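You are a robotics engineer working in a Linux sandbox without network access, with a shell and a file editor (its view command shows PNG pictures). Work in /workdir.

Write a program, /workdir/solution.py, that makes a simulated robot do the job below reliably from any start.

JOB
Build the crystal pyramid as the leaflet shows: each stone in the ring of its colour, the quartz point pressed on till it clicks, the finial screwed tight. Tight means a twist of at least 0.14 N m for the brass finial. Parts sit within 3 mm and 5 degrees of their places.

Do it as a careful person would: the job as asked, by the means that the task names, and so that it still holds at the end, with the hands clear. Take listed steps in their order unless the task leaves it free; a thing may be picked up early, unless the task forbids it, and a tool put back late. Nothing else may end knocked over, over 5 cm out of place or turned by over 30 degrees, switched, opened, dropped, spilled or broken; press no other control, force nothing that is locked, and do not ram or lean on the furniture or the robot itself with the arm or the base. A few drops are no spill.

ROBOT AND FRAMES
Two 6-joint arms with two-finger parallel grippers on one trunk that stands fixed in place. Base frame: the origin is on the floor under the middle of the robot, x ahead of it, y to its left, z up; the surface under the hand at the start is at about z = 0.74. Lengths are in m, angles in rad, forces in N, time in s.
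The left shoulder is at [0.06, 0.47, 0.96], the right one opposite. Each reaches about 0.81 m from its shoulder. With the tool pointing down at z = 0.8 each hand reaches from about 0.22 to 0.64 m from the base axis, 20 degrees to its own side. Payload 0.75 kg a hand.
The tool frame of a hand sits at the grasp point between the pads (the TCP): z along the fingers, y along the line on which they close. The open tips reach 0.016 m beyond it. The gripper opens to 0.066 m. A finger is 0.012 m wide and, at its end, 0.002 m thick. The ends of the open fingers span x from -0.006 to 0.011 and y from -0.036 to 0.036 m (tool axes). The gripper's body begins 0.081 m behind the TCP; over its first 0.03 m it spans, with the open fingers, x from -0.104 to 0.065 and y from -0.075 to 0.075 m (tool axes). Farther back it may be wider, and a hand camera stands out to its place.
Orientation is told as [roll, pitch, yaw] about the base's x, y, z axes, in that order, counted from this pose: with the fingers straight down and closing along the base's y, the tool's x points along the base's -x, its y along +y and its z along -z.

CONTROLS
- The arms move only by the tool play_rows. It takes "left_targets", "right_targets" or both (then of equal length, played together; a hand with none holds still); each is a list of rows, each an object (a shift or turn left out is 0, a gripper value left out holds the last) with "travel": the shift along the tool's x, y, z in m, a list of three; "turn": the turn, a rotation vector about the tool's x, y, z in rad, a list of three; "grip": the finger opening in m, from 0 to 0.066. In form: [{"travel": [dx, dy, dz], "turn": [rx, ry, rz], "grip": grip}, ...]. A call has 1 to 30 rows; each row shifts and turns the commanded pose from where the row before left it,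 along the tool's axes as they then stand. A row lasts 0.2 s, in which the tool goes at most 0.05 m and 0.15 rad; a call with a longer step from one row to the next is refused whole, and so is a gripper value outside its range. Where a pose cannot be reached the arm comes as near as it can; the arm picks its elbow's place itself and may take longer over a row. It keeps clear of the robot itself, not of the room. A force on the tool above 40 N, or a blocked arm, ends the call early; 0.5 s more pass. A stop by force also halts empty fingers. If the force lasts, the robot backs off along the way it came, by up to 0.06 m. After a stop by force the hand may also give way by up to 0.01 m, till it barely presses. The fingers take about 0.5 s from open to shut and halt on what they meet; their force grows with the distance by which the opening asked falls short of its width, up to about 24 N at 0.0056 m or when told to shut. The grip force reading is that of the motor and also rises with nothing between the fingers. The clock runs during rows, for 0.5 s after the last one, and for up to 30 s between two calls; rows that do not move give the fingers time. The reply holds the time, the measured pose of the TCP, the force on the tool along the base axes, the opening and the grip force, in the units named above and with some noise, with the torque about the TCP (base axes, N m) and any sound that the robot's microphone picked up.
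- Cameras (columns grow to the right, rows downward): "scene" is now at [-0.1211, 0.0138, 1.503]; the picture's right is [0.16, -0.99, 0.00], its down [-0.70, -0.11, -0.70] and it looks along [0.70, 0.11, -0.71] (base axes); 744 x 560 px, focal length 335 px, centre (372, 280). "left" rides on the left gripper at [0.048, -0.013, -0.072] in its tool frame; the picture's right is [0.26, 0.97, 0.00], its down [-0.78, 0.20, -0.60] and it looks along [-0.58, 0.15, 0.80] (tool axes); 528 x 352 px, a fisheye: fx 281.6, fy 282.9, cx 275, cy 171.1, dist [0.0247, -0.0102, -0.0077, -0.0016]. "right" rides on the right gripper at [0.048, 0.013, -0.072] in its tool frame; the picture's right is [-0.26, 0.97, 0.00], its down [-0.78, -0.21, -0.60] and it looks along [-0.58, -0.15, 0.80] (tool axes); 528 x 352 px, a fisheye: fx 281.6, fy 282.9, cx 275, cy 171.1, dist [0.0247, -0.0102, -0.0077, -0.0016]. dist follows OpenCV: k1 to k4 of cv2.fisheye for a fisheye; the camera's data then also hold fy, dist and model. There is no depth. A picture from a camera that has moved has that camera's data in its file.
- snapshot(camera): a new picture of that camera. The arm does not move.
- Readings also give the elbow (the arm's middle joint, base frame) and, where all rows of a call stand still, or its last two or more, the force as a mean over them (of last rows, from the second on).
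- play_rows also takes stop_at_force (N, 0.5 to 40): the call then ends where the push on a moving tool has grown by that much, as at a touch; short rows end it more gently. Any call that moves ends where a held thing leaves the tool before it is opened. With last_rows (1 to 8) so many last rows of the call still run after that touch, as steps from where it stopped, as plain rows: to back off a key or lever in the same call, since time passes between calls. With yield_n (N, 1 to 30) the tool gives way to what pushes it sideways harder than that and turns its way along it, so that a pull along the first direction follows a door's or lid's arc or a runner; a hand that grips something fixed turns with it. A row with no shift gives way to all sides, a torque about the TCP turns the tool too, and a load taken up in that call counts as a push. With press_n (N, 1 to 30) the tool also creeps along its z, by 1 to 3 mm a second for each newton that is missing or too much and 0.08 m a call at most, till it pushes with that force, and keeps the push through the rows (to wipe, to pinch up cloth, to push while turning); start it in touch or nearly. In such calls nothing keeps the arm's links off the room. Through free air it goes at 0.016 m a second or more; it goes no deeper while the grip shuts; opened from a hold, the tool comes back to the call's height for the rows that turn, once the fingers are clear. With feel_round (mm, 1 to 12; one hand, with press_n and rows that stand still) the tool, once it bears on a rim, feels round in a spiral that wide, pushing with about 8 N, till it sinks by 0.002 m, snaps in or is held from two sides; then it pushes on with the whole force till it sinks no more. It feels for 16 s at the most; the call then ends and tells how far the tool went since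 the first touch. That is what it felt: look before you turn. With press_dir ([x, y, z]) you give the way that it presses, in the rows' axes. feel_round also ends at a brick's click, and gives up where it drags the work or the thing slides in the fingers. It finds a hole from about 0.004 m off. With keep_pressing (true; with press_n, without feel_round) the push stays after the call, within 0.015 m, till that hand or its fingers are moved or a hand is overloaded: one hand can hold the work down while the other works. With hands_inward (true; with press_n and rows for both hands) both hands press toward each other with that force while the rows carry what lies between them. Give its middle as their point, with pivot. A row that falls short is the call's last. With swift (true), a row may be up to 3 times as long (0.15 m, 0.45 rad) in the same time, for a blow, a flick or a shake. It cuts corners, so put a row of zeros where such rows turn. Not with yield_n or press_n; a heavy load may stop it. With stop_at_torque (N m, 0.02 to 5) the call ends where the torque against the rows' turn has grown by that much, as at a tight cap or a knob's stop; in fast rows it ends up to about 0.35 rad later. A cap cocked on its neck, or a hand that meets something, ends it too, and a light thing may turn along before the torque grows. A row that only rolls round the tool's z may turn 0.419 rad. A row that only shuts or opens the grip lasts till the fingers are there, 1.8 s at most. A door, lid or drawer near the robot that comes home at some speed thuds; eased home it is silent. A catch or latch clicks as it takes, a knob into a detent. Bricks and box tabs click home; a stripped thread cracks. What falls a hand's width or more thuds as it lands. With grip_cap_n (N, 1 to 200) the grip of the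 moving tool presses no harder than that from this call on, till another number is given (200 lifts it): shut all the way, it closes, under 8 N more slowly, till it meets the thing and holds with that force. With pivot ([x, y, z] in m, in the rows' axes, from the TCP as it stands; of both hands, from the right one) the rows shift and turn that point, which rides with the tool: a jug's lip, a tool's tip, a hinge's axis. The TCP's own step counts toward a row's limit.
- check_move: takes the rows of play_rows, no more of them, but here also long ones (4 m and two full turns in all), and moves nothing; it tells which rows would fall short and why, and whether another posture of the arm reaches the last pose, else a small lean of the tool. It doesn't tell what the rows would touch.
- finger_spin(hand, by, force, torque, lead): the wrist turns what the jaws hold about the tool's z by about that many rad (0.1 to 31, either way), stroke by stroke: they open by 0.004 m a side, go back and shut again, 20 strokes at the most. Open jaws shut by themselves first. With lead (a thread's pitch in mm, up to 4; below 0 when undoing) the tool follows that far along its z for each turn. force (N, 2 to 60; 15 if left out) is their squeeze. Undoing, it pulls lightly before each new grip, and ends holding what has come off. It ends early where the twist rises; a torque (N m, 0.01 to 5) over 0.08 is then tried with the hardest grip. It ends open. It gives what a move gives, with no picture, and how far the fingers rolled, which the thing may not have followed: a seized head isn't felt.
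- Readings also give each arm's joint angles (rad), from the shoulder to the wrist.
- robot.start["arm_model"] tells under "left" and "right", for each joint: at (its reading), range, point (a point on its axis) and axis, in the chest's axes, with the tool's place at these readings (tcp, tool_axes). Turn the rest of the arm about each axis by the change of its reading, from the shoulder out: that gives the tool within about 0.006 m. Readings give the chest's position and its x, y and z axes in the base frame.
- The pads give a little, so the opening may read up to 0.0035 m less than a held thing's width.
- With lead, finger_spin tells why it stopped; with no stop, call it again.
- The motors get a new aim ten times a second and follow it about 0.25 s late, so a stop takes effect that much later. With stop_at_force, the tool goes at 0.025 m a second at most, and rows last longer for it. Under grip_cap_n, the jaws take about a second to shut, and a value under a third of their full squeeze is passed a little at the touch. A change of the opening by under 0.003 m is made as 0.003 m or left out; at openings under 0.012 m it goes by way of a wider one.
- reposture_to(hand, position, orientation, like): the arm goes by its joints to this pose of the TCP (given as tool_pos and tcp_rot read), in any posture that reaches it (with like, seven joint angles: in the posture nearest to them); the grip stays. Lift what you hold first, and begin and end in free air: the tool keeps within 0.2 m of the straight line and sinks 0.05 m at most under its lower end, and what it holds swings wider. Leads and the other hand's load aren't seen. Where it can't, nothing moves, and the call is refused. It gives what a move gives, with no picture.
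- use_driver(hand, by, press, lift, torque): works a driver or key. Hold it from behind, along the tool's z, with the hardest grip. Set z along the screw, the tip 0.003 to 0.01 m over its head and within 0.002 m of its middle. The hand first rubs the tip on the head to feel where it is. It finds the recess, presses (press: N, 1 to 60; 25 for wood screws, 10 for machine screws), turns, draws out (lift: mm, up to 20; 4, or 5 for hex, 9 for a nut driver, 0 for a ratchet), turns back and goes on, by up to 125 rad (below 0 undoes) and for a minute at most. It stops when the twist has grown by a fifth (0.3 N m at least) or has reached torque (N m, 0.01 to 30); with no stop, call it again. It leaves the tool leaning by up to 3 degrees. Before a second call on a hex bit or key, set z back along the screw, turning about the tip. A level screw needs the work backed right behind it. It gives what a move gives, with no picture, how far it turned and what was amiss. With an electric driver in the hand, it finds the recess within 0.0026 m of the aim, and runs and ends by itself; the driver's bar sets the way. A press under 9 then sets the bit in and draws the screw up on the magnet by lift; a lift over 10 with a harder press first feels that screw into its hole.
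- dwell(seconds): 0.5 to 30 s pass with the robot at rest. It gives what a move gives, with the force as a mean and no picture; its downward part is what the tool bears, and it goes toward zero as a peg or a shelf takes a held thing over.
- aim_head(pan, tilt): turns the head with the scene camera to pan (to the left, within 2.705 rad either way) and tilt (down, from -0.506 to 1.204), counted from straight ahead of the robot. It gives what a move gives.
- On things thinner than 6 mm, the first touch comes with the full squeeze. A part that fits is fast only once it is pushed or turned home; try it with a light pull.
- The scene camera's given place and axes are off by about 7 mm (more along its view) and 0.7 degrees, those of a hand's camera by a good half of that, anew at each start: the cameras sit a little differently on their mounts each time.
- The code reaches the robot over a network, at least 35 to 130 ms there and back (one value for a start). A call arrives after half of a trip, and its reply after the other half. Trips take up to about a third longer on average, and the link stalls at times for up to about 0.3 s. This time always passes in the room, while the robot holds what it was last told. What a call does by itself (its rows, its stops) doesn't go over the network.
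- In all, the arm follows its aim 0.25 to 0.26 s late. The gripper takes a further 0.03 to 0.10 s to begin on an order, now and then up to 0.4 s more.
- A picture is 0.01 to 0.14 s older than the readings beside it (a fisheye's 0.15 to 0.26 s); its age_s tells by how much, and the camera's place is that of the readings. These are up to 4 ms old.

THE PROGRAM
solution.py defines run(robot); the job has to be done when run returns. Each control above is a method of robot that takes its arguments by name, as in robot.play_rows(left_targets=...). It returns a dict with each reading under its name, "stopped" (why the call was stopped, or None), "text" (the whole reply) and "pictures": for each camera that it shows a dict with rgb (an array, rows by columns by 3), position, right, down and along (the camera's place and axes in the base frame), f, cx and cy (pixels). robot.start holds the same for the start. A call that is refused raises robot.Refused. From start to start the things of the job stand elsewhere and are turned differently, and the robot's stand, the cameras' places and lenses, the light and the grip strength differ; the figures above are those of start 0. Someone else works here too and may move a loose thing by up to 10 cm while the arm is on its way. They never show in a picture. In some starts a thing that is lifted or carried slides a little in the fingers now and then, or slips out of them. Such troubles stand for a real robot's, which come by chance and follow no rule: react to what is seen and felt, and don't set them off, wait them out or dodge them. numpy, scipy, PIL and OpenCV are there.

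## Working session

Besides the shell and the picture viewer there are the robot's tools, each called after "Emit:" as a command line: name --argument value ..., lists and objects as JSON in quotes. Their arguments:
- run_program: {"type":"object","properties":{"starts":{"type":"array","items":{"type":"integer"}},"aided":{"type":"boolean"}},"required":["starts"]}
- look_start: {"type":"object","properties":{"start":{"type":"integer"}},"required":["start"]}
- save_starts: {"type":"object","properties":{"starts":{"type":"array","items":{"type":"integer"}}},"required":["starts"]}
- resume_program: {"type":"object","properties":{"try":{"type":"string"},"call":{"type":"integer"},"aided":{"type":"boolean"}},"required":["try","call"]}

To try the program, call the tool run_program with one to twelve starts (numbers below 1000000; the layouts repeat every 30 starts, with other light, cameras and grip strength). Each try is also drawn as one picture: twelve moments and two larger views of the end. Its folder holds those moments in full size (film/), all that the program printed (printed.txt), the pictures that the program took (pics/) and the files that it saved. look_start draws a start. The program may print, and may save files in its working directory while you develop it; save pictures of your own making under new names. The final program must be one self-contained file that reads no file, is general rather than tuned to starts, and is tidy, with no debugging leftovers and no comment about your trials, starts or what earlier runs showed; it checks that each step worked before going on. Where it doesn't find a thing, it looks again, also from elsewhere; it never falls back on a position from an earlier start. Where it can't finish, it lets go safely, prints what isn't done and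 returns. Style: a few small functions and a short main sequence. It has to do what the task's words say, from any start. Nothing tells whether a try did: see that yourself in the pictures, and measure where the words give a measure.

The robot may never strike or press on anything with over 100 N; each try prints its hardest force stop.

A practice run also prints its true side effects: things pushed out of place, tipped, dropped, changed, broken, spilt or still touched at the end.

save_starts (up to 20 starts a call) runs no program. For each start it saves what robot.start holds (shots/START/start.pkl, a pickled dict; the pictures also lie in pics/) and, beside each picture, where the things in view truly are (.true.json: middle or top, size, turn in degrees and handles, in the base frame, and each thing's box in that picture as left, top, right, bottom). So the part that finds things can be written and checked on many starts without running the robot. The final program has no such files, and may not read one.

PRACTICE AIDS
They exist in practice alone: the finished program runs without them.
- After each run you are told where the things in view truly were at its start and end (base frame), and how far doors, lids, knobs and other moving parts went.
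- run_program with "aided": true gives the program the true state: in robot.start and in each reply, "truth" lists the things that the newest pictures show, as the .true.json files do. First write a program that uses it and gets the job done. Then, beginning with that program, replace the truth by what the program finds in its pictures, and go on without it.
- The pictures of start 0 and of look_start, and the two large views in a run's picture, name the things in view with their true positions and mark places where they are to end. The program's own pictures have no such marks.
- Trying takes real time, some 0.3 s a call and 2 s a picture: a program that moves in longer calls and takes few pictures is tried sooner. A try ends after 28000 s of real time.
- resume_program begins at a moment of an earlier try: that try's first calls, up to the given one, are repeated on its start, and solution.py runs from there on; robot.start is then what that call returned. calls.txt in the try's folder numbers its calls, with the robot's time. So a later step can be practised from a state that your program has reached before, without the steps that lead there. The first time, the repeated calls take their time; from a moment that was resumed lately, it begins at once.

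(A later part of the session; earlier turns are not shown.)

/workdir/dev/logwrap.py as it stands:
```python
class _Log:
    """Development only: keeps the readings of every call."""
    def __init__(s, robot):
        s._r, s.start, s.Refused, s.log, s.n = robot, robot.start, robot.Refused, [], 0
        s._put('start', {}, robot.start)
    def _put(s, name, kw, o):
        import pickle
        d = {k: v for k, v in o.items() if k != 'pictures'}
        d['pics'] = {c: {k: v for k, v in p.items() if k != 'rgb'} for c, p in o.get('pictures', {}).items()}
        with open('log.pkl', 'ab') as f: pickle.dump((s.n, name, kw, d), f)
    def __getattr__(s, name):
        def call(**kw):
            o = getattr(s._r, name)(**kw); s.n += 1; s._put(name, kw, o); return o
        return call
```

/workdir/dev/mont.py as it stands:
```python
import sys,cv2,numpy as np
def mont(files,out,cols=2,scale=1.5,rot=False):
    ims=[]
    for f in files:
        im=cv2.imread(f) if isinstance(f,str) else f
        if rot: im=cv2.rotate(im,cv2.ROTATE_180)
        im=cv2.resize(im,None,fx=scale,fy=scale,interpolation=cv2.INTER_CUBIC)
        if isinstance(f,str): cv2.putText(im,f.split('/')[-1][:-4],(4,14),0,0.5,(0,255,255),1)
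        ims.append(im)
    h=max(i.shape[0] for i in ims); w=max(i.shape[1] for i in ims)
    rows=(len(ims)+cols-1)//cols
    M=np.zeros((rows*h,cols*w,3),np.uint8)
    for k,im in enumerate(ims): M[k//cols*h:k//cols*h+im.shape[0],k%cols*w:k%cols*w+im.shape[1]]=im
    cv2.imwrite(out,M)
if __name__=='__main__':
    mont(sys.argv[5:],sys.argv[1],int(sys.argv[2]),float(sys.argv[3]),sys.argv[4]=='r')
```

Emit:
run_program --starts '[13]' --aided true

```text
start 13: the program ran to its end; ended at 70 s after 70 calls; force stops 0; side effects: none; picture: runs/005_start13/film.png
truly, at the start (base frame, m): walnut plinth middle [0.493, 0.02, 0.753], turned -65.0 degrees; tall copper post middle [0.532, 0.365, 0.803], turned -90.0 degrees; tall copper post middle [0.532, 0.325, 0.803], turned -90.0 degrees; tall copper post middle [0.532, 0.285, 0.803], turned -90.0 degrees; tall copper post middle [0.532, 0.245, 0.803], turned -90.0 degrees; short copper post middle [0.488, 0.345, 0.778], turned -90.0 degrees; short copper post middle [0.488, 0.305, 0.778], turned -90.0 degrees; short copper post middle [0.488, 0.265, 0.778], turned -90.0 degrees; short copper post middle [0.488, 0.225, 0.778], turned -90.0 degrees; brass spindle middle [0.532, 0.205, 0.776], turned -90.0 degrees; black spiral disc middle [0.394, 0.247, 0.745], turned -124.0 degrees; copper coil middle [0.316, 0.211, 0.752], turned 168.0 degrees; purple stone middle [0.294, 0.071, 0.755], turned -54.0 degrees; green stone middle [0.301, 0.398, 0.755], turned -22.0 degrees; blue stone middle [0.529, 0.458, 0.755], turned -178.0 degrees; pink stone middle [0.377, 0.453, 0.755], turned -44.0 degrees
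truly, at the end (base frame, m): walnut plinth middle [0.493, 0.02, 0.753], turned -65.0 degrees; tall copper post middle [0.532, 0.365, 0.803], turned -90.0 degrees; tall copper post middle [0.532, 0.325, 0.803], turned -90.0 degrees; tall copper post middle [0.532, 0.285, 0.803], turned -90.0 degrees; tall copper post middle [0.532, 0.245, 0.803], turned -90.0 degrees; short copper post middle [0.488, 0.345, 0.778], turned -90.0 degrees; short copper post middle [0.488, 0.305, 0.778], turned -90.0 degrees; short copper post middle [0.488, 0.265, 0.778], turned -90.0 degrees; short copper post middle [0.488, 0.225, 0.778], turned -90.0 degrees; brass spindle middle [0.532, 0.205, 0.776], turned -90.0 degrees; black spiral disc middle [0.394, 0.247, 0.745], turned -124.0 degrees; copper coil middle [0.316, 0.211, 0.752], turned 168.0 degrees; purple stone middle [0.294, 0.071, 0.755], turned -54.0 degrees; green stone middle [0.301, 0.398, 0.755], turned -22.0 degrees; blue stone middle [0.529, 0.458, 0.755], turned -178.0 degrees; pink stone middle [0.377, 0.453, 0.755], turned -44.0 degrees
5, 0.778], 'size': [0.012, 0.012, 0.063], 'yaw': -90.0, 'tilt': 0, 'foot_top_z': [0.746, 0.809]}, {'name': 'short copper post', 'centre': [0.488, 0.305, 0.778], 'size': [0.012, 0.012, 0.063], 'yaw': -90.0, 'tilt': 0, 'foot_top_z': [0.746, 0.809]}, {'name': 'short copper post', 'centre': [0.488, 0.265, 0.778], 'size': [0.012, 0.012, 0.063], 'yaw': -90.0, 'tilt': 0, 'foot_top_z': [0.746, 0.809]}, {'name': 'short copper post', 'centre': [0.488, 0.225, 0.778], 'size': [0.012, 0.012, 0.063], 'yaw': -90.0, 'tilt': 0, 'foot_top_z': [0.746, 0.809]}, {'name': 'brass spindle', 'centre': [0.532, 0.205, 0.776], 'size': [0.012, 0.012, 0.061], 'yaw': -90.0, 'tilt': 0, 'foot_top_z': [0.746, 0.807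]}, {'name': 'black spiral disc', 'centre': [0.394, 0.247, 0.745], 'size': [0.05, 0.048, 0.01], 'yaw': -124.0, 'tilt': 0, 'foot_top_z': [0.74, 0.75]}, {'name': 'copper coil', 'centre': [0.316, 0.211, 0.752], 'size': [0.019, 0.018, 0.024], 'yaw': 168.0, 'tilt': 0, 'foot_top_z': [0.74, 0.764]}, {'name': 'purple stone', 'centre': [0.294, 0.071, 0.755], 'size': [0.02, 0.02, 0.031], 'yaw': -54.0, 'tilt': 0, 'foot_top_z': [0.74, 0.771]}, {'name': 'green stone', 'centre': [0.301, 0.398, 0.755], 'size': [0.02, 0.02, 0.031], 'yaw': -22.0, 'tilt': 0, 'foot_top_z': [0.74, 0.771]}, {'name': 'blue stone', 'centre': [0.529, 0.458, 0.755], 'size': [0.02, 0.02, 0.031], 'yaw': -178.0, 'tilt': 0, 'foot_top_z': [0.74, 0.771]}, {'name': 'pink stone', 'centre': [0.377, 0.453, 0.755], 'size': [0.02, 0.02, 0.031], 'yaw': -44.0, 'tilt': 0, 'foot_top_z': [0.74, 0.771]}], 'pictures': {}}
left cmd [0.36 0.1  0.97] [ 0.    0.   -1.57] got [-0.0016  0.0015 -0.0005] [ 0.003 -0.005  0.006] None [] t 49.8 F [-4.6, 2.9, -1.1]
right cmd [ 0.36 -0.16  1.04] [ 0.   -0.9   1.57] got [-0.0007 -0.0025  0.0022] [ 0.004 -0.001 -0.008] None [] t 54.9 F [-2.9, -1.8, -0.6]
left cmd [0.36 0.1  0.97] [0. 0. 0.] got [-0.001   0.0006  0.0005] [ 0.004 -0.007 -0.007] None [] t 58.3 F [-2.6, 3.6, -1.5]
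left cmd [0.36 0.1  0.97] [0. 0. 0.] got [-0.001   0.0004  0.0006] [ 0.003 -0.007 -0.003] None [] t 59.6 F [-2.3, 2.7, -0.9]
left cmd [0.36 0.1  0.97] [0. 0. 0.] got [-0.0009  0.0003  0.0007] [ 0.003 -0.007 -0.003] None [] t 60.5 F [-2.4, 3.5, -0.4]
left cmd [0.36 0.1  0.97] [ 0.    0.   -1.57] got [-0.0008  0.0005  0.0005] [ 0.003 -0.002  0.001] None [] t 64.1 F [-2.6, 3.3, -1.4]
left cmd [0.36 0.1  0.97] [0.   0.   1.57] got [ 0.0006 -0.0005  0.0004] [ 0.002 -0.004 -0.003] None [] t 70.0 F [1.5, -1.3, 1.4]
real 90.05564045906067
```

```bash
cd /workdir; D=$(ls -d runs/*start13 | tail -1); ls $D $D/pics; cut -c1-400 $D/printed.txt | sed 's/None \[\]//' | awk '{print}' | head -75
```

```text
runs/005_start13:
calls.txt
film
film.png
log.pkl
pics
printed.txt
solution.py

runs/005_start13/pics:
000_left.json
000_left.png
000_right.json
000_right.png
000_scene.json
000_scene.png
067_scene.json
067_scene.png
069_right.json
069_right.png
072_right.json
072_right.png
075_right.json
075_right.png
076_left.json
076_left.png
079_right.json
079_right.png
080_left.json
080_left.png
083_right.json
083_right.png
right cmd [ 0.3  -0.4   1.05] [0. 0. 0.] got [ 0.0024 -0.0013 -0.0019] [ 0.012  0.001 -0.002]  t 2.4 F [3.4, 0.6, 0.9]
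left cmd [0.4  0.15 0.95] [ 0.   0.  -0.8] got [-0.0012  0.0034 -0.0004] [ 0.003 -0.     0.009]  t 4.5 F [-3.7, 2.7, -1.0]
still
left cmd [0.4  0.15 0.95] [ 0.   0.  -0.8] got [-0.0005  0.0032 -0.0006] [ 0.003 -0.     0.008]  t 5.4 F [-2.9, 3.5, -0.7]
left cmd [0.4  0.15 0.95] [ 0.   0.  -0.8] got [-0.0004  0.0031 -0.0005] [ 0.003 -0.     0.008]  t 6.3 F [-3.7, 2.2, 0.4]
left cmd [0.4  0.15 0.95] [ 0.   0.  -0.8] got [-0.0004  0.003  -0.0004] [ 0.003 -0.     0.008]  t 7.1 F [-2.7, 3.3, -1.4]
axis 0
left cmd [0.401 0.15  0.95 ] [ 0.   0.  -0.8] got [-0.0011  0.0028 -0.0005] [ 0.003 -0.     0.006]  t 8.0 F [-4.8, 2.5, -1.2]
left cmd [0.402 0.15  0.95 ] [ 0.   0.  -0.8] got [-0.0017  0.002   0.0003] [ 0.003 -0.     0.006]  t 8.8 F [-3.2, 3.4, -0.5]
left cmd [0.403 0.15  0.95 ] [ 0.   0.  -0.8] got [-0.0018  0.0013  0.    ] [ 0.003 -0.     0.004]  t 9.7 F [-2.2, 1.7, -0.5]
left cmd [0.404 0.15  0.95 ] [ 0.   0.  -0.8] got [-0.0014  0.0004  0.001 ] [ 0.003 -0.     0.002]  t 10.5 F [-3.0, 2.8, -0.4]
left cmd [0.405 0.15  0.95 ] [ 0.   0.  -0.8] got [-0.0023  0.0003  0.0011] [ 0.003 -0.     0.002]  t 11.4 F [-4.0, 2.5, -1.5]
left cmd [0.406 0.15  0.95 ] [ 0.   0.  -0.8] got [-0.0027 -0.0005  0.0008] [ 0.003 -0.     0.001]  t 12.2 F [-3.6, 3.7, -2.1]
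left cmd [0.407 0.15  0.95 ] [ 0.   0.  -0.8] got [-0.0028  0.0001  0.0005] [ 0.003 -0.     0.001]  t 13.0 F [-3.5, 4.1, -1.7]
left cmd [0.408 0.15  0.95 ] [ 0.   0.  -0.8] got [-0.003   0.0005  0.0012] [ 0.003 -0.     0.001]  t 13.9 F [-3.1, 2.5, -0.9]
left cmd [0.407 0.15  0.95 ] [ 0.   0.  -0.8] got [-0.0019  0.0004  0.001 ] [ 0.003 -0.     0.001]  t 14.7 F [-3.8, 1.7, -0.9]
left cmd [0.406 0.15  0.95 ] [ 0.   0.  -0.8] got [-0.0008  0.0003  0.001 ] [ 0.003 -0.     0.001]  t 15.6 F [-1.0, 1.3, 0.0]
left cmd [0.405 0.15  0.95 ] [ 0.   0.  -0.8] got [0.0003 0.0003 0.001 ] [ 0.003 -0.     0.001]  t 16.4 F [-1.3, 1.9, -0.4]
left cmd [0.404 0.15  0.95 ] [ 0.   0.  -0.8] got [0.0013 0.0003 0.001 ] [ 0.003 -0.     0.001]  t 17.3 F [0.8, -0.6, 0.4]
left cmd [0.403 0.15  0.95 ] [ 0.   0.  -0.8] got [0.0021 0.0004 0.0007] [0.004 0.001 0.001]  t 18.1 F [1.9, -2.3, 1.5]
left cmd [0.402 0.15  0.95 ] [ 0.   0.  -0.8] got [ 0.0028  0.0007 -0.0005] [0.004 0.001 0.001]  t 18.9 F [2.8, -1.8, 1.5]
left cmd [0.401 0.15  0.95 ] [ 0.   0.  -0.8] got [ 0.0017  0.     -0.0017] [0.007 0.004 0.001]  t 19.8 F [1.4, -2.4, 0.4]
left cmd [0.4  0.15 0.95] [ 0.   0.  -0.8] got [ 0.0022 -0.0004 -0.0017] [0.007 0.004 0.002]  t 20.6 F [2.6, -1.6, 1.1]
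axis 1
left cmd [0.4   0.151 0.95 ] [ 0.   0.  -0.8] got [ 0.0019 -0.0012 -0.0025] [0.007 0.004 0.002]  t 21.5 F [3.1, -2.6, 0.5]
left cmd [0.4   0.152 0.95 ] [ 0.   0.  -0.8] got [ 0.0012 -0.0013 -0.0039] [0.011 0.008 0.002]  t 22.4 F [3.7, -2.5, 1.1]
left cmd [0.4   0.153 0.95 ] [ 0.   0.  -0.8] got [ 0.0008 -0.0021 -0.0045] [0.011 0.008 0.001]  t 23.3 F [3.4, -3.1, 0.2]
left cmd [0.4   0.154 0.95 ] [ 0.   0.  -0.8] got [ 0.0001 -0.0024 -0.0055] [0.014 0.011 0.001]  t 24.1 F [4.2, -3.6, -0.1]
left cmd [0.4   0.155 0.95 ] [ 0.   0.  -0.8] got [-0.0001 -0.0021 -0.007 ] [0.016 0.013 0.001]  t 25.0 F [4.5, -3.8, 0.2]
left cmd [0.4   0.156 0.95 ] [ 0.   0.  -0.8] got [-0.0006 -0.0026 -0.0066] [0.016 0.013 0.001]  t 25.8 F [4.3, -3.8, 0.0]
left cmd [0.4   0.157 0.95 ] [ 0.   0.  -0.8] got [-0.0004 -0.0028 -0.0073] [0.016 0.013 0.001]  t 26.7 F [3.7, -4.0, -0.3]
left cmd [0.4   0.158 0.95 ] [ 0.   0.  -0.8] got [ 0.0005 -0.0021 -0.0069] [0.015 0.012 0.001]  t 27.5 F [3.8, -3.9, 0.3]
left cmd [0.4   0.157 0.95 ] [ 0.   0.  -0.8] got [ 0.0005 -0.0011 -0.0068] [0.015 0.012 0.001]  t 28.3 F [2.1, -2.2, -0.1]
left cmd [0.4   0.156 0.95 ] [ 0.   0.  -0.8] got [ 0.0005  0.     -0.0067] [0.015 0.012 0.001]  t 29.2 F [2.7, -2.5, 0.1]
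left cmd [0.4   0.155 0.95 ] [ 0.   0.  -0.8] got [ 0.0004  0.001  -0.0066] [0.015 0.012 0.001]  t 30.0 F [1.2, -1.3, -1.3]
left cmd [0.4   0.154 0.95 ] [ 0.   0.  -0.8] got [ 0.0002  0.0016 -0.0064] [0.014 0.01  0.002]  t 30.9 F [-1.0, 0.0, -0.9]
left cmd [0.4   0.153 0.95 ] [ 0.   0.  -0.8] got [-0.0004  0.0021 -0.0061] [0.014 0.01  0.001]  t 31.8 F [0.2, 1.0, -0.4]
left cmd [0.4   0.152 0.95 ] [ 0.   0.  -0.8] got [-0.0007  0.0023 -0.0061] [0.014 0.01  0.001]  t 32.6 F [-0.1, 1.1, -1.2]
left cmd [0.4   0.151 0.95 ] [ 0.   0.  -0.8] got [-0.0007  0.0017 -0.0047] [0.01  0.007 0.003]  t 33.5 F [-2.1, 1.9, -1.1]
left cmd [0.4  0.15 0.95] [ 0.   0.  -0.8] got [-0.0001  0.0016 -0.003 ] [0.01  0.006 0.003]  t 34.3 F [-2.0, 2.7, -2.5]
axis 2
left cmd [0.4   0.15  0.951] [ 0.   0.  -0.8] got [ 0.0001  0.0009 -0.0025] [0.008 0.002 0.002]  t 35.1 F [-2.2, 2.9, -1.1]
left cmd [0.4   0.15  0.952] [ 0.   0.  -0.8] got [-0.0003  0.0011 -0.0025] [0.009 0.005 0.003]  t 36.0 F [-2.4, 2.6, -2.6]
left cmd [0.4   0.15  0.953] [ 0.   0.  -0.8] got [-0.0002  0.001  -0.0033] [0.009 0.005 0.003]  t 36.8 F [-1.6, 1.7, -1.1]
left cmd [0.4   0.15  0.954] [ 0.   0.  -0.8] got [-0.0006  0.0014 -0.004 ] [0.011 0.006 0.003]  t 37.6 F [-1.6, 0.1, -2.0]
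left cmd [0.4   0.15  0.955] [ 0.   0.  -0.8] got [-0.0001  0.0011 -0.0033] [0.011 0.006 0.003]  t 38.5 F [-1.2, 1.6, -2.1]
left cmd [0.4   0.15  0.956] [ 0.   0.  -0.8] got [ 0.     0.001 -0.004] [0.011 0.006 0.003]  t 39.4 F [0.2, -0.1, -0.9]
left cmd [0.4   0.15  0.957] [ 0.   0.  -0.8] got [-0.0003  0.0012 -0.0048] [0.012 0.008 0.002]  t 40.2 F [-0.4, 1.7, 0.4]
left cmd [0.4   0.15  0.958] [ 0.   0.  -0.8] got [-0.0004  0.0012 -0.0055] [0.012 0.008 0.002]  t 41.0 F [-1.3, 0.5, -1.8]
left cmd [0.4   0.15  0.957] [ 0.   0.  -0.8] got [-0.0003  0.0011 -0.0043] [0.011 0.006 0.003]  t 41.9 F [-0.8, 1.0, -1.6]
left cmd [0.4   0.15  0.956] [ 0.   0.  -0.8] got [-0.0003  0.001  -0.0032] [0.011 0.006 0.003]  t 42.7 F [-0.9, 0.3, -0.9]
left cmd [0.4   0.15  0.955] [ 0.   0.  -0.8] got [-0.0003  0.001  -0.0021] [0.011 0.006 0.003]  t 43.6 F [1.4, -1.0, 0.2]
left cmd [0.4   0.15  0.954] [ 0.   0.  -0.8] got [-0.0004  0.0004 -0.0012] [0.01  0.006 0.003]  t 44.4 F [1.4, -1.6, 0.7]
left cmd [0.4   0.15  0.953] [ 0.   0.  -0.8] got [-0.0001  0.0001 -0.0002] [0.009 0.003 0.003]  t 45.3 F [1.3, -0.7, 0.5]
left cmd [0.4   0.15  0.952] [ 0.   0.  -0.8] got [ 0.0005 -0.0006  0.0007] [0.006 0.002 0.002]  t 46.1 F [1.4, -2.1, 1.5]
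left cmd [0.4   0.15  0.951] [ 0.   0.  -0.8] got [ 0.0008 -0.0009  0.0016] [ 0.004 -0.001  0.002]  t 47.0 F [1.5, -2.5, 0.5]
left cmd [0.4  0.15 0.95] [ 0.   0.  -0.8] got [ 0.0011 -0.001   0.0025] [ 0.003 -0.003  0.002]  t 47.8 F [1.2, -1.8, 1.8]
real 52.81440043449402
{'stopped': None, 'text': 'left hand would fall short: row 4, 5, 6, 7, 8, 9 (row 4: the arm is stretched; short by 0.024 m and 0.0 rad; no clear posture reaches the last pose from here)', 'left hand would fall short': 'row 4, 5, 6, 7, 8, 9 (row 4: the arm is stretched; short by 0.024 m and 0.0 rad; no clear posture reaches the last pose from here)', 'truth': [{'name': 'walnut plinth', 'centre': [0
left cmd [0.36 0.1  0.97] [ 0.    0.   -1.57] got [-0.0016  0.0015 -0.0005] [ 0.003 -0.005  0.006]  t 49.8 F [-4.6, 2.9, -1.1]
right cmd [ 0.36 -0.16  1.04] [ 0.   -0.9   1.57] got [-0.0007 -0.0025  0.0022] [ 0.004 -0.001 -0.008]  t 54.9 F [-2.9, -1.8, -0.6]
left cmd [0.36 0.1  0.97] [0. 0. 0.] got [-0.001   0.0006  0.0005] [ 0.004 -0.007 -0.007]  t 58.3 F [-2.6, 3.6, -1.5]
left cmd [0.36 0.1  0.97] [0. 0. 0.] got [-0.001   0.0004  0.0006] [ 0.003 -0.007 -0.003]  t 59.6 F [-2.3, 2.7, -0.9]
left cmd [0.36 0.1  0.97] [0. 0. 0.] got [-0.0009  0.0003  0.0007] [ 0.003 -0.007 -0.003]  t 60.5 F [-2.4, 3.5, -0.4]
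left cmd [0.36 0.1  0.97] [ 0.    0.   -1.57] got [-0.0008  0.0005  0.0005] [ 0.003 -0.002  0.001]  t 64.1 F [-2.6, 3.3, -1.4]
left cmd [0.36 0.1  0.97] [0.   0.   1.57] got [ 0.0006 -0.0005  0.0004] [ 0.002 -0.004 -0.003]  t 70.0 F [1.5, -1.3, 1.4]
real 90.05564045906067
```

```bash
cd /workdir; P=runs/005_start13/pics; python3 dev/mont.py /tmp/a.png 3 1.15 r $P/069_right.png $P/072_right.png $P/075_right.png $P/079_right.png $P/083_right.png $P/080_left.png
cat > dev/kin.py <<'E'
import numpy as np, pickle
from scipy.spatial.transform import Rotation as Rot
R0 = np.diag([-1., 1., -1.])
def rmat(rpy): return Rot.from_euler('xyz', rpy).as_matrix() @ R0
def readlog(d):
    out=[]
    with open(d+'/log.pkl','rb') as f:
        while True:
            try: out.append(pickle.load(f))
            except EOFError: return out
E
cat > /tmp/k.py <<'E'
import sys; sys.path.insert(0,'dev')
from kin import *
from scipy.optimize import least_squares
def rx(a): return Rot.from_rotvec([a,0,0]).as_matrix()
def ry(a): return Rot.from_rotvec([0,a,0]).as_matrix()
def rz(a): return Rot.from_rotvec([0,0,a]).as_matrix()
def fk(q,side,P):
    m=1 if side=='left' else -1
    R=rz(-m*q[0])@ry(q[1]); p=np.array([0.06,0.47*m,0.96])+R@[P[0],0,P[1]]
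    R=R@ry(q[2]); p=p+R@[0,0,P[2]]
    R=R@rz(-m*q[3])@ry(q[4])@rz(-m*q[5])
    return p+R@[0,0,P[3]],R
D=[]
for d in ['runs/005_start13']:
    for n,name,kw,o in readlog(d):
        if 'left_tool_pos' in o:
            for s in ['left','right']: D.append((s,np.delete(o[s+'_joint angles'],2),np.array(o[s+'_tool_pos']),rmat(o[s+'_tcp_rot'])))
for s in range(30):
    o=pickle.load(open(f'shots/{s}/start.pkl','rb'))
    for s in ['left','right']: D.append((s,np.delete(o[s+'_joint angles'],2),np.array(o[s+'_tool_pos']),rmat(o[s+'_tcp_rot'])))
f=lambda P:np.concatenate([fk(q,s,P)[0]-p for s,q,p,R in D])
r=least_squares(f,[0.06,0.3,0.3,0.2]); print(r.x,np.std(r.fun))
print(np.std([Rot.from_matrix(fk(q,s,r.x)[1].T@R).as_rotvec() for s,q,p,R in D],0), np.mean([Rot.from_matrix(fk(q,s,r.x)[1].T@R).as_rotvec() for s,q,p,R in D],0))
P=r.x
L=readlog('runs/005_start13')
cp=np.array(L[0][3]['left_tool_pos']); cR=rmat(L[0][3]['left_tcp_rot'])
np.set_printoptions(precision=1,suppress=True,linewidth=200,sign=' ')
for n,name,kw,o in L:
    if name=='play_rows' and 'left_targets' in kw:
        for row in kw['left_targets']:
            cp=cp+cR@row['travel']; cR=cR@Rot.from_rotvec(row['turn']).as_matrix()
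        q=np.delete(o['left_joint angles'],2)
        def g(x):
            p,R=fk(x,'left',P); return np.r_[p-cp,Rot.from_matrix(R.T@cR).as_rotvec()]
        qc=least_squares(g,q).x
        def h(x):
            p,R=fk(x,'left',P); return np.r_[p-o['left_tool_pos'],0.1*Rot.from_matrix(R.T@rmat(o['left_tcp_rot'])).as_rotvec(),0.1*(x-q)]
        q=least_squares(h,q).x
        if n==2: q0=qc
        if n%2==0 or n>53: print(n,(qc-q0)*1e3,(q-q0)*1e3,'err',(q-qc)*1e3)
E
python3 /tmp/k.py
```

```text
[0.05947966 0.30009589 0.30009965 0.19980834] 0.000273719251588867
[0.0009387  0.00110474 0.00149812] [ 2.17463730e-05 -8.19847865e-04 -4.97763101e-04]
2 [ 0.  0.  0.  0.  0.  0.] [-2.9 -9.  15.6 -1.8 -4.2  5.7] err [-2.9 -9.  15.6 -1.8 -4.2  5.7]
4 [ 0.  0. -0. -0.  0.  0.] [-3.5 -5.9 11.  -1.8 -2.2  3.9] err [-3.5 -5.9 11.  -1.8 -2.2  3.9]
6 [-1.5  2.5 -4.  -0.   1.5 -1.5] [-3.4 -4.2  8.3 -2.1 -1.   3. ] err [-1.9 -6.7 12.3 -2.1 -2.5  4.5]
8 [ -4.4   7.6 -12.1  -0.    4.5  -4.4] [-3.1  1.9 -3.2 -1.8  4.2  0.6] err [ 1.3 -5.7  8.9 -1.8 -0.3  5. ]
10 [ -7.3  12.7 -20.3  -0.    7.6  -7.3] [ -3.6   7.  -14.9  -2.   10.3  -1.6] err [ 3.7 -5.7  5.3 -2.   2.7  5.6]
12 [-10.2  17.9 -28.5  -0.   10.7 -10.2] [ -5.5  12.3 -21.4  -1.9  12.1  -5.1] err [ 4.6 -5.6  7.1 -1.9  1.4  5. ]
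14 [-10.2  17.9 -28.5  -0.   10.7 -10.2] [ -7.4  13.8 -25.5  -1.7  15.   -6.6] err [ 2.8 -4.   3.  -1.7  4.3  3.6]
16 [ -7.3  12.7 -20.3  -0.    7.6  -7.3] [ -7.5  14.1 -26.   -1.8  14.8  -6.6] err [-0.2  1.4 -5.7 -1.8  7.2  0.7]
18 [ -4.4   7.6 -12.1  -0.    4.5  -4.4] [ -7.1  14.4 -25.5  -2.2  15.   -5.9] err [ -2.7   6.8 -13.3  -2.2  10.5  -1.5]
20 [-1.5  2.5 -4.  -0.   1.5 -1.5] [ -2.9  14.3 -17.1  -2.6  11.6  -1.8] err [ -1.4  11.8 -13.1  -2.6  10.1  -0.3]
22 [-1.6 -2.4  3.8  0.  -1.4 -1.6] [ -1.4  14.1 -14.2  -2.6   9.8   0.5] err [  0.2  16.5 -17.9  -2.6  11.2   2.1]
24 [-4.7 -7.1 11.2  0.  -4.2 -4.7] [-1.5 13.7 -6.4 -2.6  7.7 -1. ] err [  3.2  20.7 -17.6  -2.6  11.8   3.7]
26 [ -7.9 -11.8  18.6  -0.   -6.9  -7.9] [-3.3 13.1  3.2 -2.7  5.1 -2.9] err [  4.6  24.8 -15.4  -2.7  11.9   4.9]
28 [-11.  -16.4  26.   -0.   -9.6 -11. ] [-5.   9.3 10.1 -2.6  1.6 -4.8] err [  6.1  25.7 -15.9  -2.6  11.2   6.3]
30 [-11.  -16.4  26.   -0.   -9.6 -11. ] [-8.8  5.9 14.1 -2.9 -0.8 -8.2] err [  2.2  22.3 -11.9  -2.9   8.8   2.9]
32 [ -7.9 -11.8  18.6   0.   -6.9  -7.9] [-8.7  5.  14.7 -3.1 -0.8 -7.1] err [-0.8 16.8 -4.  -3.1  6.1  0.8]
34 [-4.7 -7.1 11.2 -0.  -4.2 -4.7] [-6.3  4.4 13.9 -2.8 -0.3 -5.4] err [-1.6 11.5  2.7 -2.8  3.9 -0.7]
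36 [-1.6 -2.4  3.8 -0.  -1.4 -1.6] [-2.   4.4  9.1 -2.7 -0.7  0.7] err [-0.5  6.8  5.3 -2.7  0.7  2.3]
38 [ 0.  -0.7 -2.2 -0.   3.   0. ] [-0.3  4.9 -2.8 -3.3  5.9  1.7] err [-0.3  5.7 -0.5 -3.3  2.9  1.7]
40 [ 0.  -2.2 -6.8 -0.   8.9  0. ] [-0.   4.6 -6.3 -3.  12.1  2.2] err [-0.   6.8  0.5 -3.   3.1  2.2]
42 [  0.   -3.6 -11.4  -0.   14.9   0. ] [ -0.3   4.5 -12.9  -3.1  20.6   2.1] err [-0.3  8.1 -1.5 -3.1  5.7  2.1]
44 [  0.   -4.9 -16.   -0.   20.9   0. ] [ -0.    4.8 -15.   -3.3  24.4   1.7] err [-0.   9.7  1.  -3.3  3.5  1.7]
46 [  0.   -4.9 -16.   -0.   20.9   0. ] [ -0.    3.5 -14.8  -3.1  23.9   2.2] err [-0.   8.4  1.2 -3.1  3.   2.2]
48 [  0.   -3.6 -11.4  -0.   14.9   0. ] [  0.1   3.7 -15.8  -3.   24.6   2.3] err [ 0.1  7.3 -4.4 -3.   9.7  2.3]
50 [ 0.  -2.2 -6.8  0.   8.9  0. ] [  1.4   3.5 -15.1  -3.5  20.3   4. ] err [ 1.4  5.7 -8.3 -3.5 11.3  4. ]
52 [ 0.  -0.7 -2.2  0.   3.   0. ] [  1.6   3.7 -14.8  -3.4  13.1   3.6] err [  1.6   4.5 -12.6  -3.4  10.2   3.6]
55 [ 134.4   21.5 -101.9   -0.    80.4 -635.6] [ 137.2   13.5  -87.3   -5.2   73.4 -626.6] err [ 2.8 -8.  14.6 -5.2 -7.1  9. ]
60 [ 134.4   21.5 -101.9   -0.    80.4  934.4] [138.2  16.6 -95.8  -7.2  78.6 932. ] err [ 3.8 -4.9  6.1 -7.2 -1.8 -2.4]
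62 [ 134.4   21.5 -101.9   -0.    80.4  934.4] [138.1  17.3 -97.3  -6.5  79.3 934.4] err [ 3.7 -4.2  4.7 -6.5 -1.2  0. ]
63 [ 134.4   21.5 -101.9   -0.    80.4  934.4] [138.1  17.3 -97.7  -6.5  79.2 934.4] err [ 3.7 -4.2  4.3 -6.5 -1.2  0. ]
66 [ 134.4   21.5 -101.9   -0.    80.4 -635.6] [ 136.3   19.9 -101.2   -3.1   83.9 -633.2] err [ 1.9 -1.6  0.7 -3.1  3.5  2.4]
69 [ 134.4   21.5 -101.9   -0.    80.4 2504.4] [ 135.8   23.8 -106.9   -4.    82.4 2503.6] err [ 1.4  2.3 -5.  -4.   1.9 -0.8]
```

View /tmp/a.png

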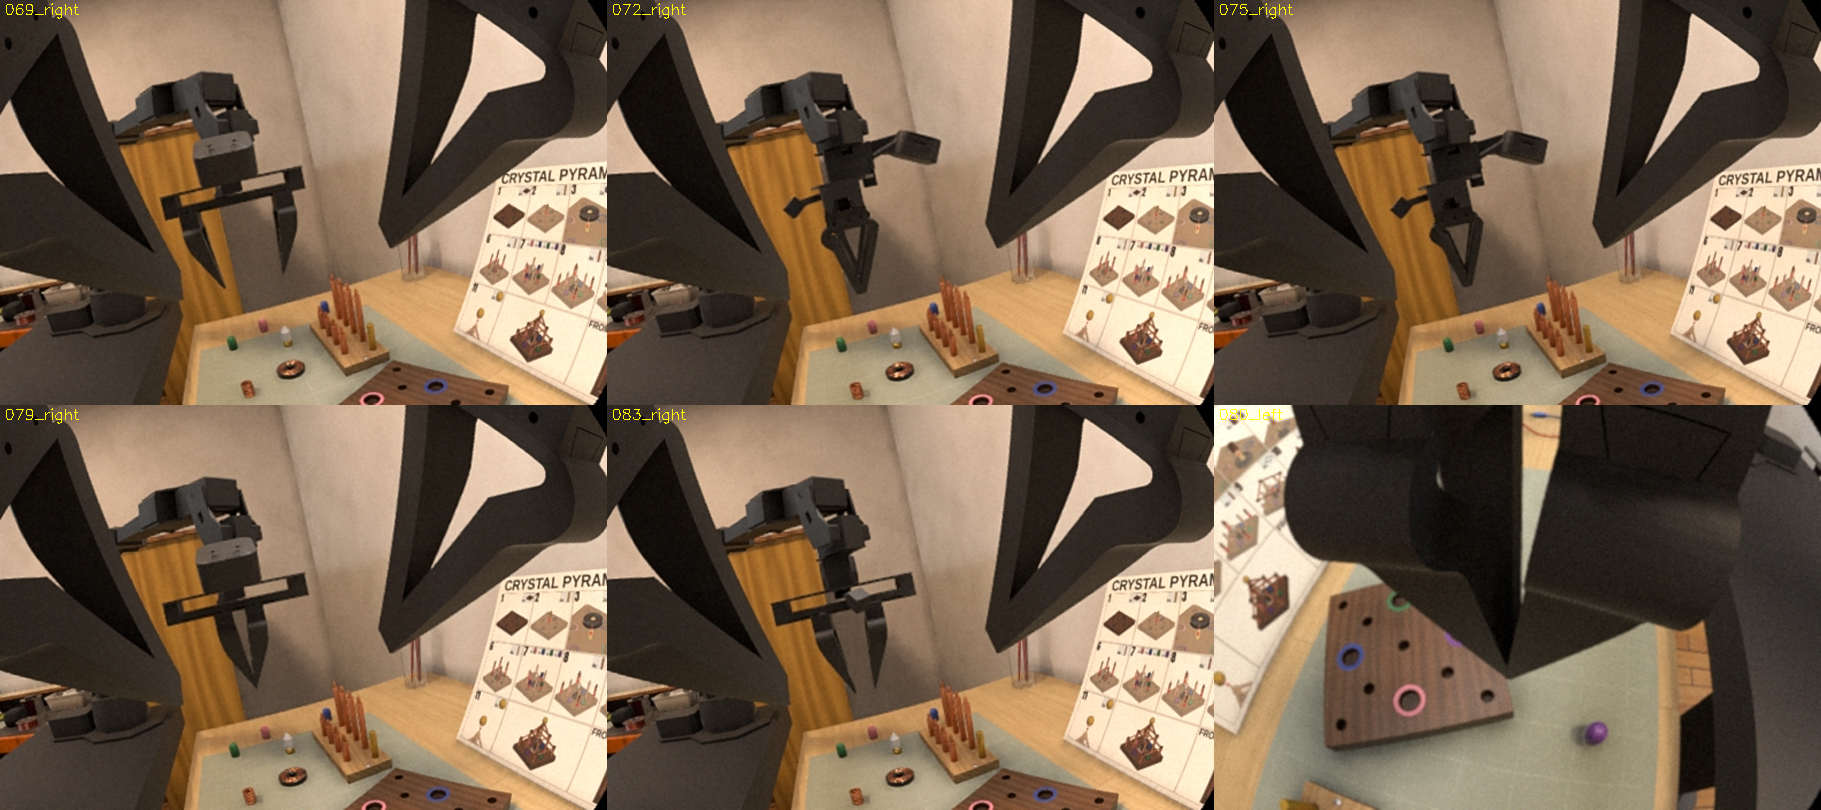

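```bash
cd /workdir; cat > dev/base1.py <<'E'
import numpy as np, cv2, time, pickle
from scipy.spatial.transform import Rotation as Rot
R0 = np.diag([-1., 1., -1.])
def rmat(rpy): return Rot.from_euler('xyz', rpy).as_matrix() @ R0
def rpy(R): return Rot.from_matrix(R @ R0).as_euler('xyz')
def rx(a): c, s = np.cos(a), np.sin(a); return np.array([[1, 0, 0], [0, c, -s], [0, s, c]])
def ry(a): c, s = np.cos(a), np.sin(a); return np.array([[c, 0, s], [0, 1, 0], [-s, 0, c]])
def rz(a): c, s = np.cos(a), np.sin(a); return np.array([[c, -s, 0], [s, c, 0], [0, 0, 1]])
LA, LB, LC, LD = 0.0595, 0.3001, 0.3001, 0.1998
def fk(q, m):
    R = rz(-m * q[0]) @ ry(q[1]); p = np.array([0.06, 0.47 * m, 0.96]) + R @ [LA, 0, LB]
    R = R @ ry(q[2]); p = p + R @ [0, 0, LC]
    R = R @ rz(-m * q[3]) @ ry(q[4]) @ rz(-m * q[5])
    return p + R @ [0, 0, LD], R
def ik(p, R, m):
    w = p - LD * R[:, 2] - [0.06, 0.47 * m, 0.96]
    d, U = np.linalg.norm(w), np.hypot(LA, LB)
    c = (d * d - U * U - LC * LC) / (2 * U * LC)
    if abs(c) > 1: return None
    e = np.arccos(c); off = np.arctan2(LA, LB)
    q0 = -m * np.arctan2(w[1], w[0])
    q1 = np.arctan2(np.hypot(w[0], w[1]), w[2]) - np.arctan2(LC * np.sin(e), U + LC * c) - off
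    q2 = e + off
    W = (rz(-m * q0) @ ry(q1 + q2)).T @ R
    q4 = np.arccos(np.clip(W[2, 2], -1, 1))
    q = np.array([q0, q1, q2, -m * np.arctan2(W[1, 2], W[0, 2]), q4, -m * np.arctan2(W[2, 1], -W[2, 0])])
    return q
def lean(p, m, tilt=0., roll=0.):
    b = np.arctan2(p[1] - 0.47 * m, p[0] - 0.06)
    return rz(b) @ ry(-tilt) @ R0 @ rz(roll)
class Arm:
    def __init__(s, robot, side):
        s.r, s.side, s.m = robot, side, 1 if side == 'left' else -1
        s.take(robot.start); s.cp, s.cR = s.p.copy(), s.R.copy()
    def take(s, o):
        s.o = o
        s.p = np.array(o[s.side + '_tool_pos']); s.R = rmat(o[s.side + '_tcp_rot'])
    def rows(s, p, R, grip=None, step=0.04):
        p = np.array(p, float)
        rv = Rot.from_matrix(s.cR.T @ R).as_rotvec()
        n = int(max(1, np.ceil(np.linalg.norm(p - s.cp) / step), np.ceil(np.linalg.norm(rv) / 0.13)))
        out = []; Rc = s.cR
        for i in range(n):
            row = dict(travel=(Rc.T @ (p - s.cp) / n).tolist(), turn=(rv / n).tolist())
            if grip is not None: row['grip'] = grip
            out.append(row); Rc = Rc @ Rot.from_rotvec(rv / n).as_matrix()
        s.cp, s.cR = p, R
        return out
    def go(s, p, R, grip=None, step=0.04, still=1, **kw):
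        q = ik(np.array(p, float), R, s.m)
        if q is None or q[1] > 1.2 or q[2] < 0.3:
            print('unreachable', p); return None
        rows = s.rows(p, R, grip, step) + [{}] * still
        for i in range(0, len(rows), 30):
            o = s.r.play_rows(**{s.side + '_targets': rows[i:i+30]}, **kw); s.take(o)
        s.say(o)
        if o['stopped'] or np.linalg.norm(s.p - s.cp) > 0.025: s.cp, s.cR = s.p.copy(), s.R.copy()
        return o
    def say(s, o):
        print(s.side, 'cmd', np.round(s.cp, 4), np.round(rpy(s.cR), 3), 'got', np.round(s.p - s.cp, 4), np.round(Rot.from_matrix(s.R @ s.cR.T).as_rotvec(), 3), o['stopped'], 't', o['t'], 'F', o[s.side + '_ft_force'], o[s.side + '_width'])
E
cat dev/base1.py dev/logwrap.py > solution.py; cat >> solution.py <<'E'
def run(robot):
    robot = _Log(robot)
    t0 = time.time()
    L, Rr = Arm(robot, 'left'), Arm(robot, 'right')
    pl = [t for t in robot.start['truth'] if 'plinth' in t['name']][0]
    c = np.array(pl['centre'])
    home = lambda A: A.go([0.28, 0.42 * A.m, 1.05], lean([0.28, 0.42 * A.m], A.m))
    home(L); home(Rr)
    robot.snapshot(camera='scene')
    rng = np.random.default_rng(int(c[0] * 1000))
    for A, n in ((L, 22), (Rr, 10)):
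        k = 0
        while k < n:
            p = c + [rng.uniform(-.09, .05), rng.uniform(-.06, .06) + 0.04 * A.m, rng.uniform(0.07, 0.2)]
            R = lean(p, A.m, rng.uniform(-0.2, 0.5), rng.uniform(-1.2, 1.2) * (k % 2))
            q = ik(p, R, A.m)
            if q is None or q[1] > 1.1 or q[2] < 0.45: continue
            cam = p + R @ [0.048, -0.013 * A.m, -0.072]; v = R.T @ (c - cam); v /= np.linalg.norm(v)
            if v @ [-0.35, 0.15 * A.m, 0.92] < 0.96: continue
            A.go(p, R); robot.snapshot(camera=A.side); k += 1
            if k % 6 == 0:
                for sg in (1, -1):
                    dq = sg * np.array([0.05, 0.04, 0.06, 0.06, 0.06, 0.06]) * [1, -1, 1, 1, 1, 1]
                    A.go(*fk(q + dq, A.m), still=0); A.go(p, R); robot.snapshot(camera=A.side)
        A.go(A.cp + [0, 0, 0.08], A.cR)
        home(A)
    print('real', time.time() - t0)
E
```

```text
(no output)
```

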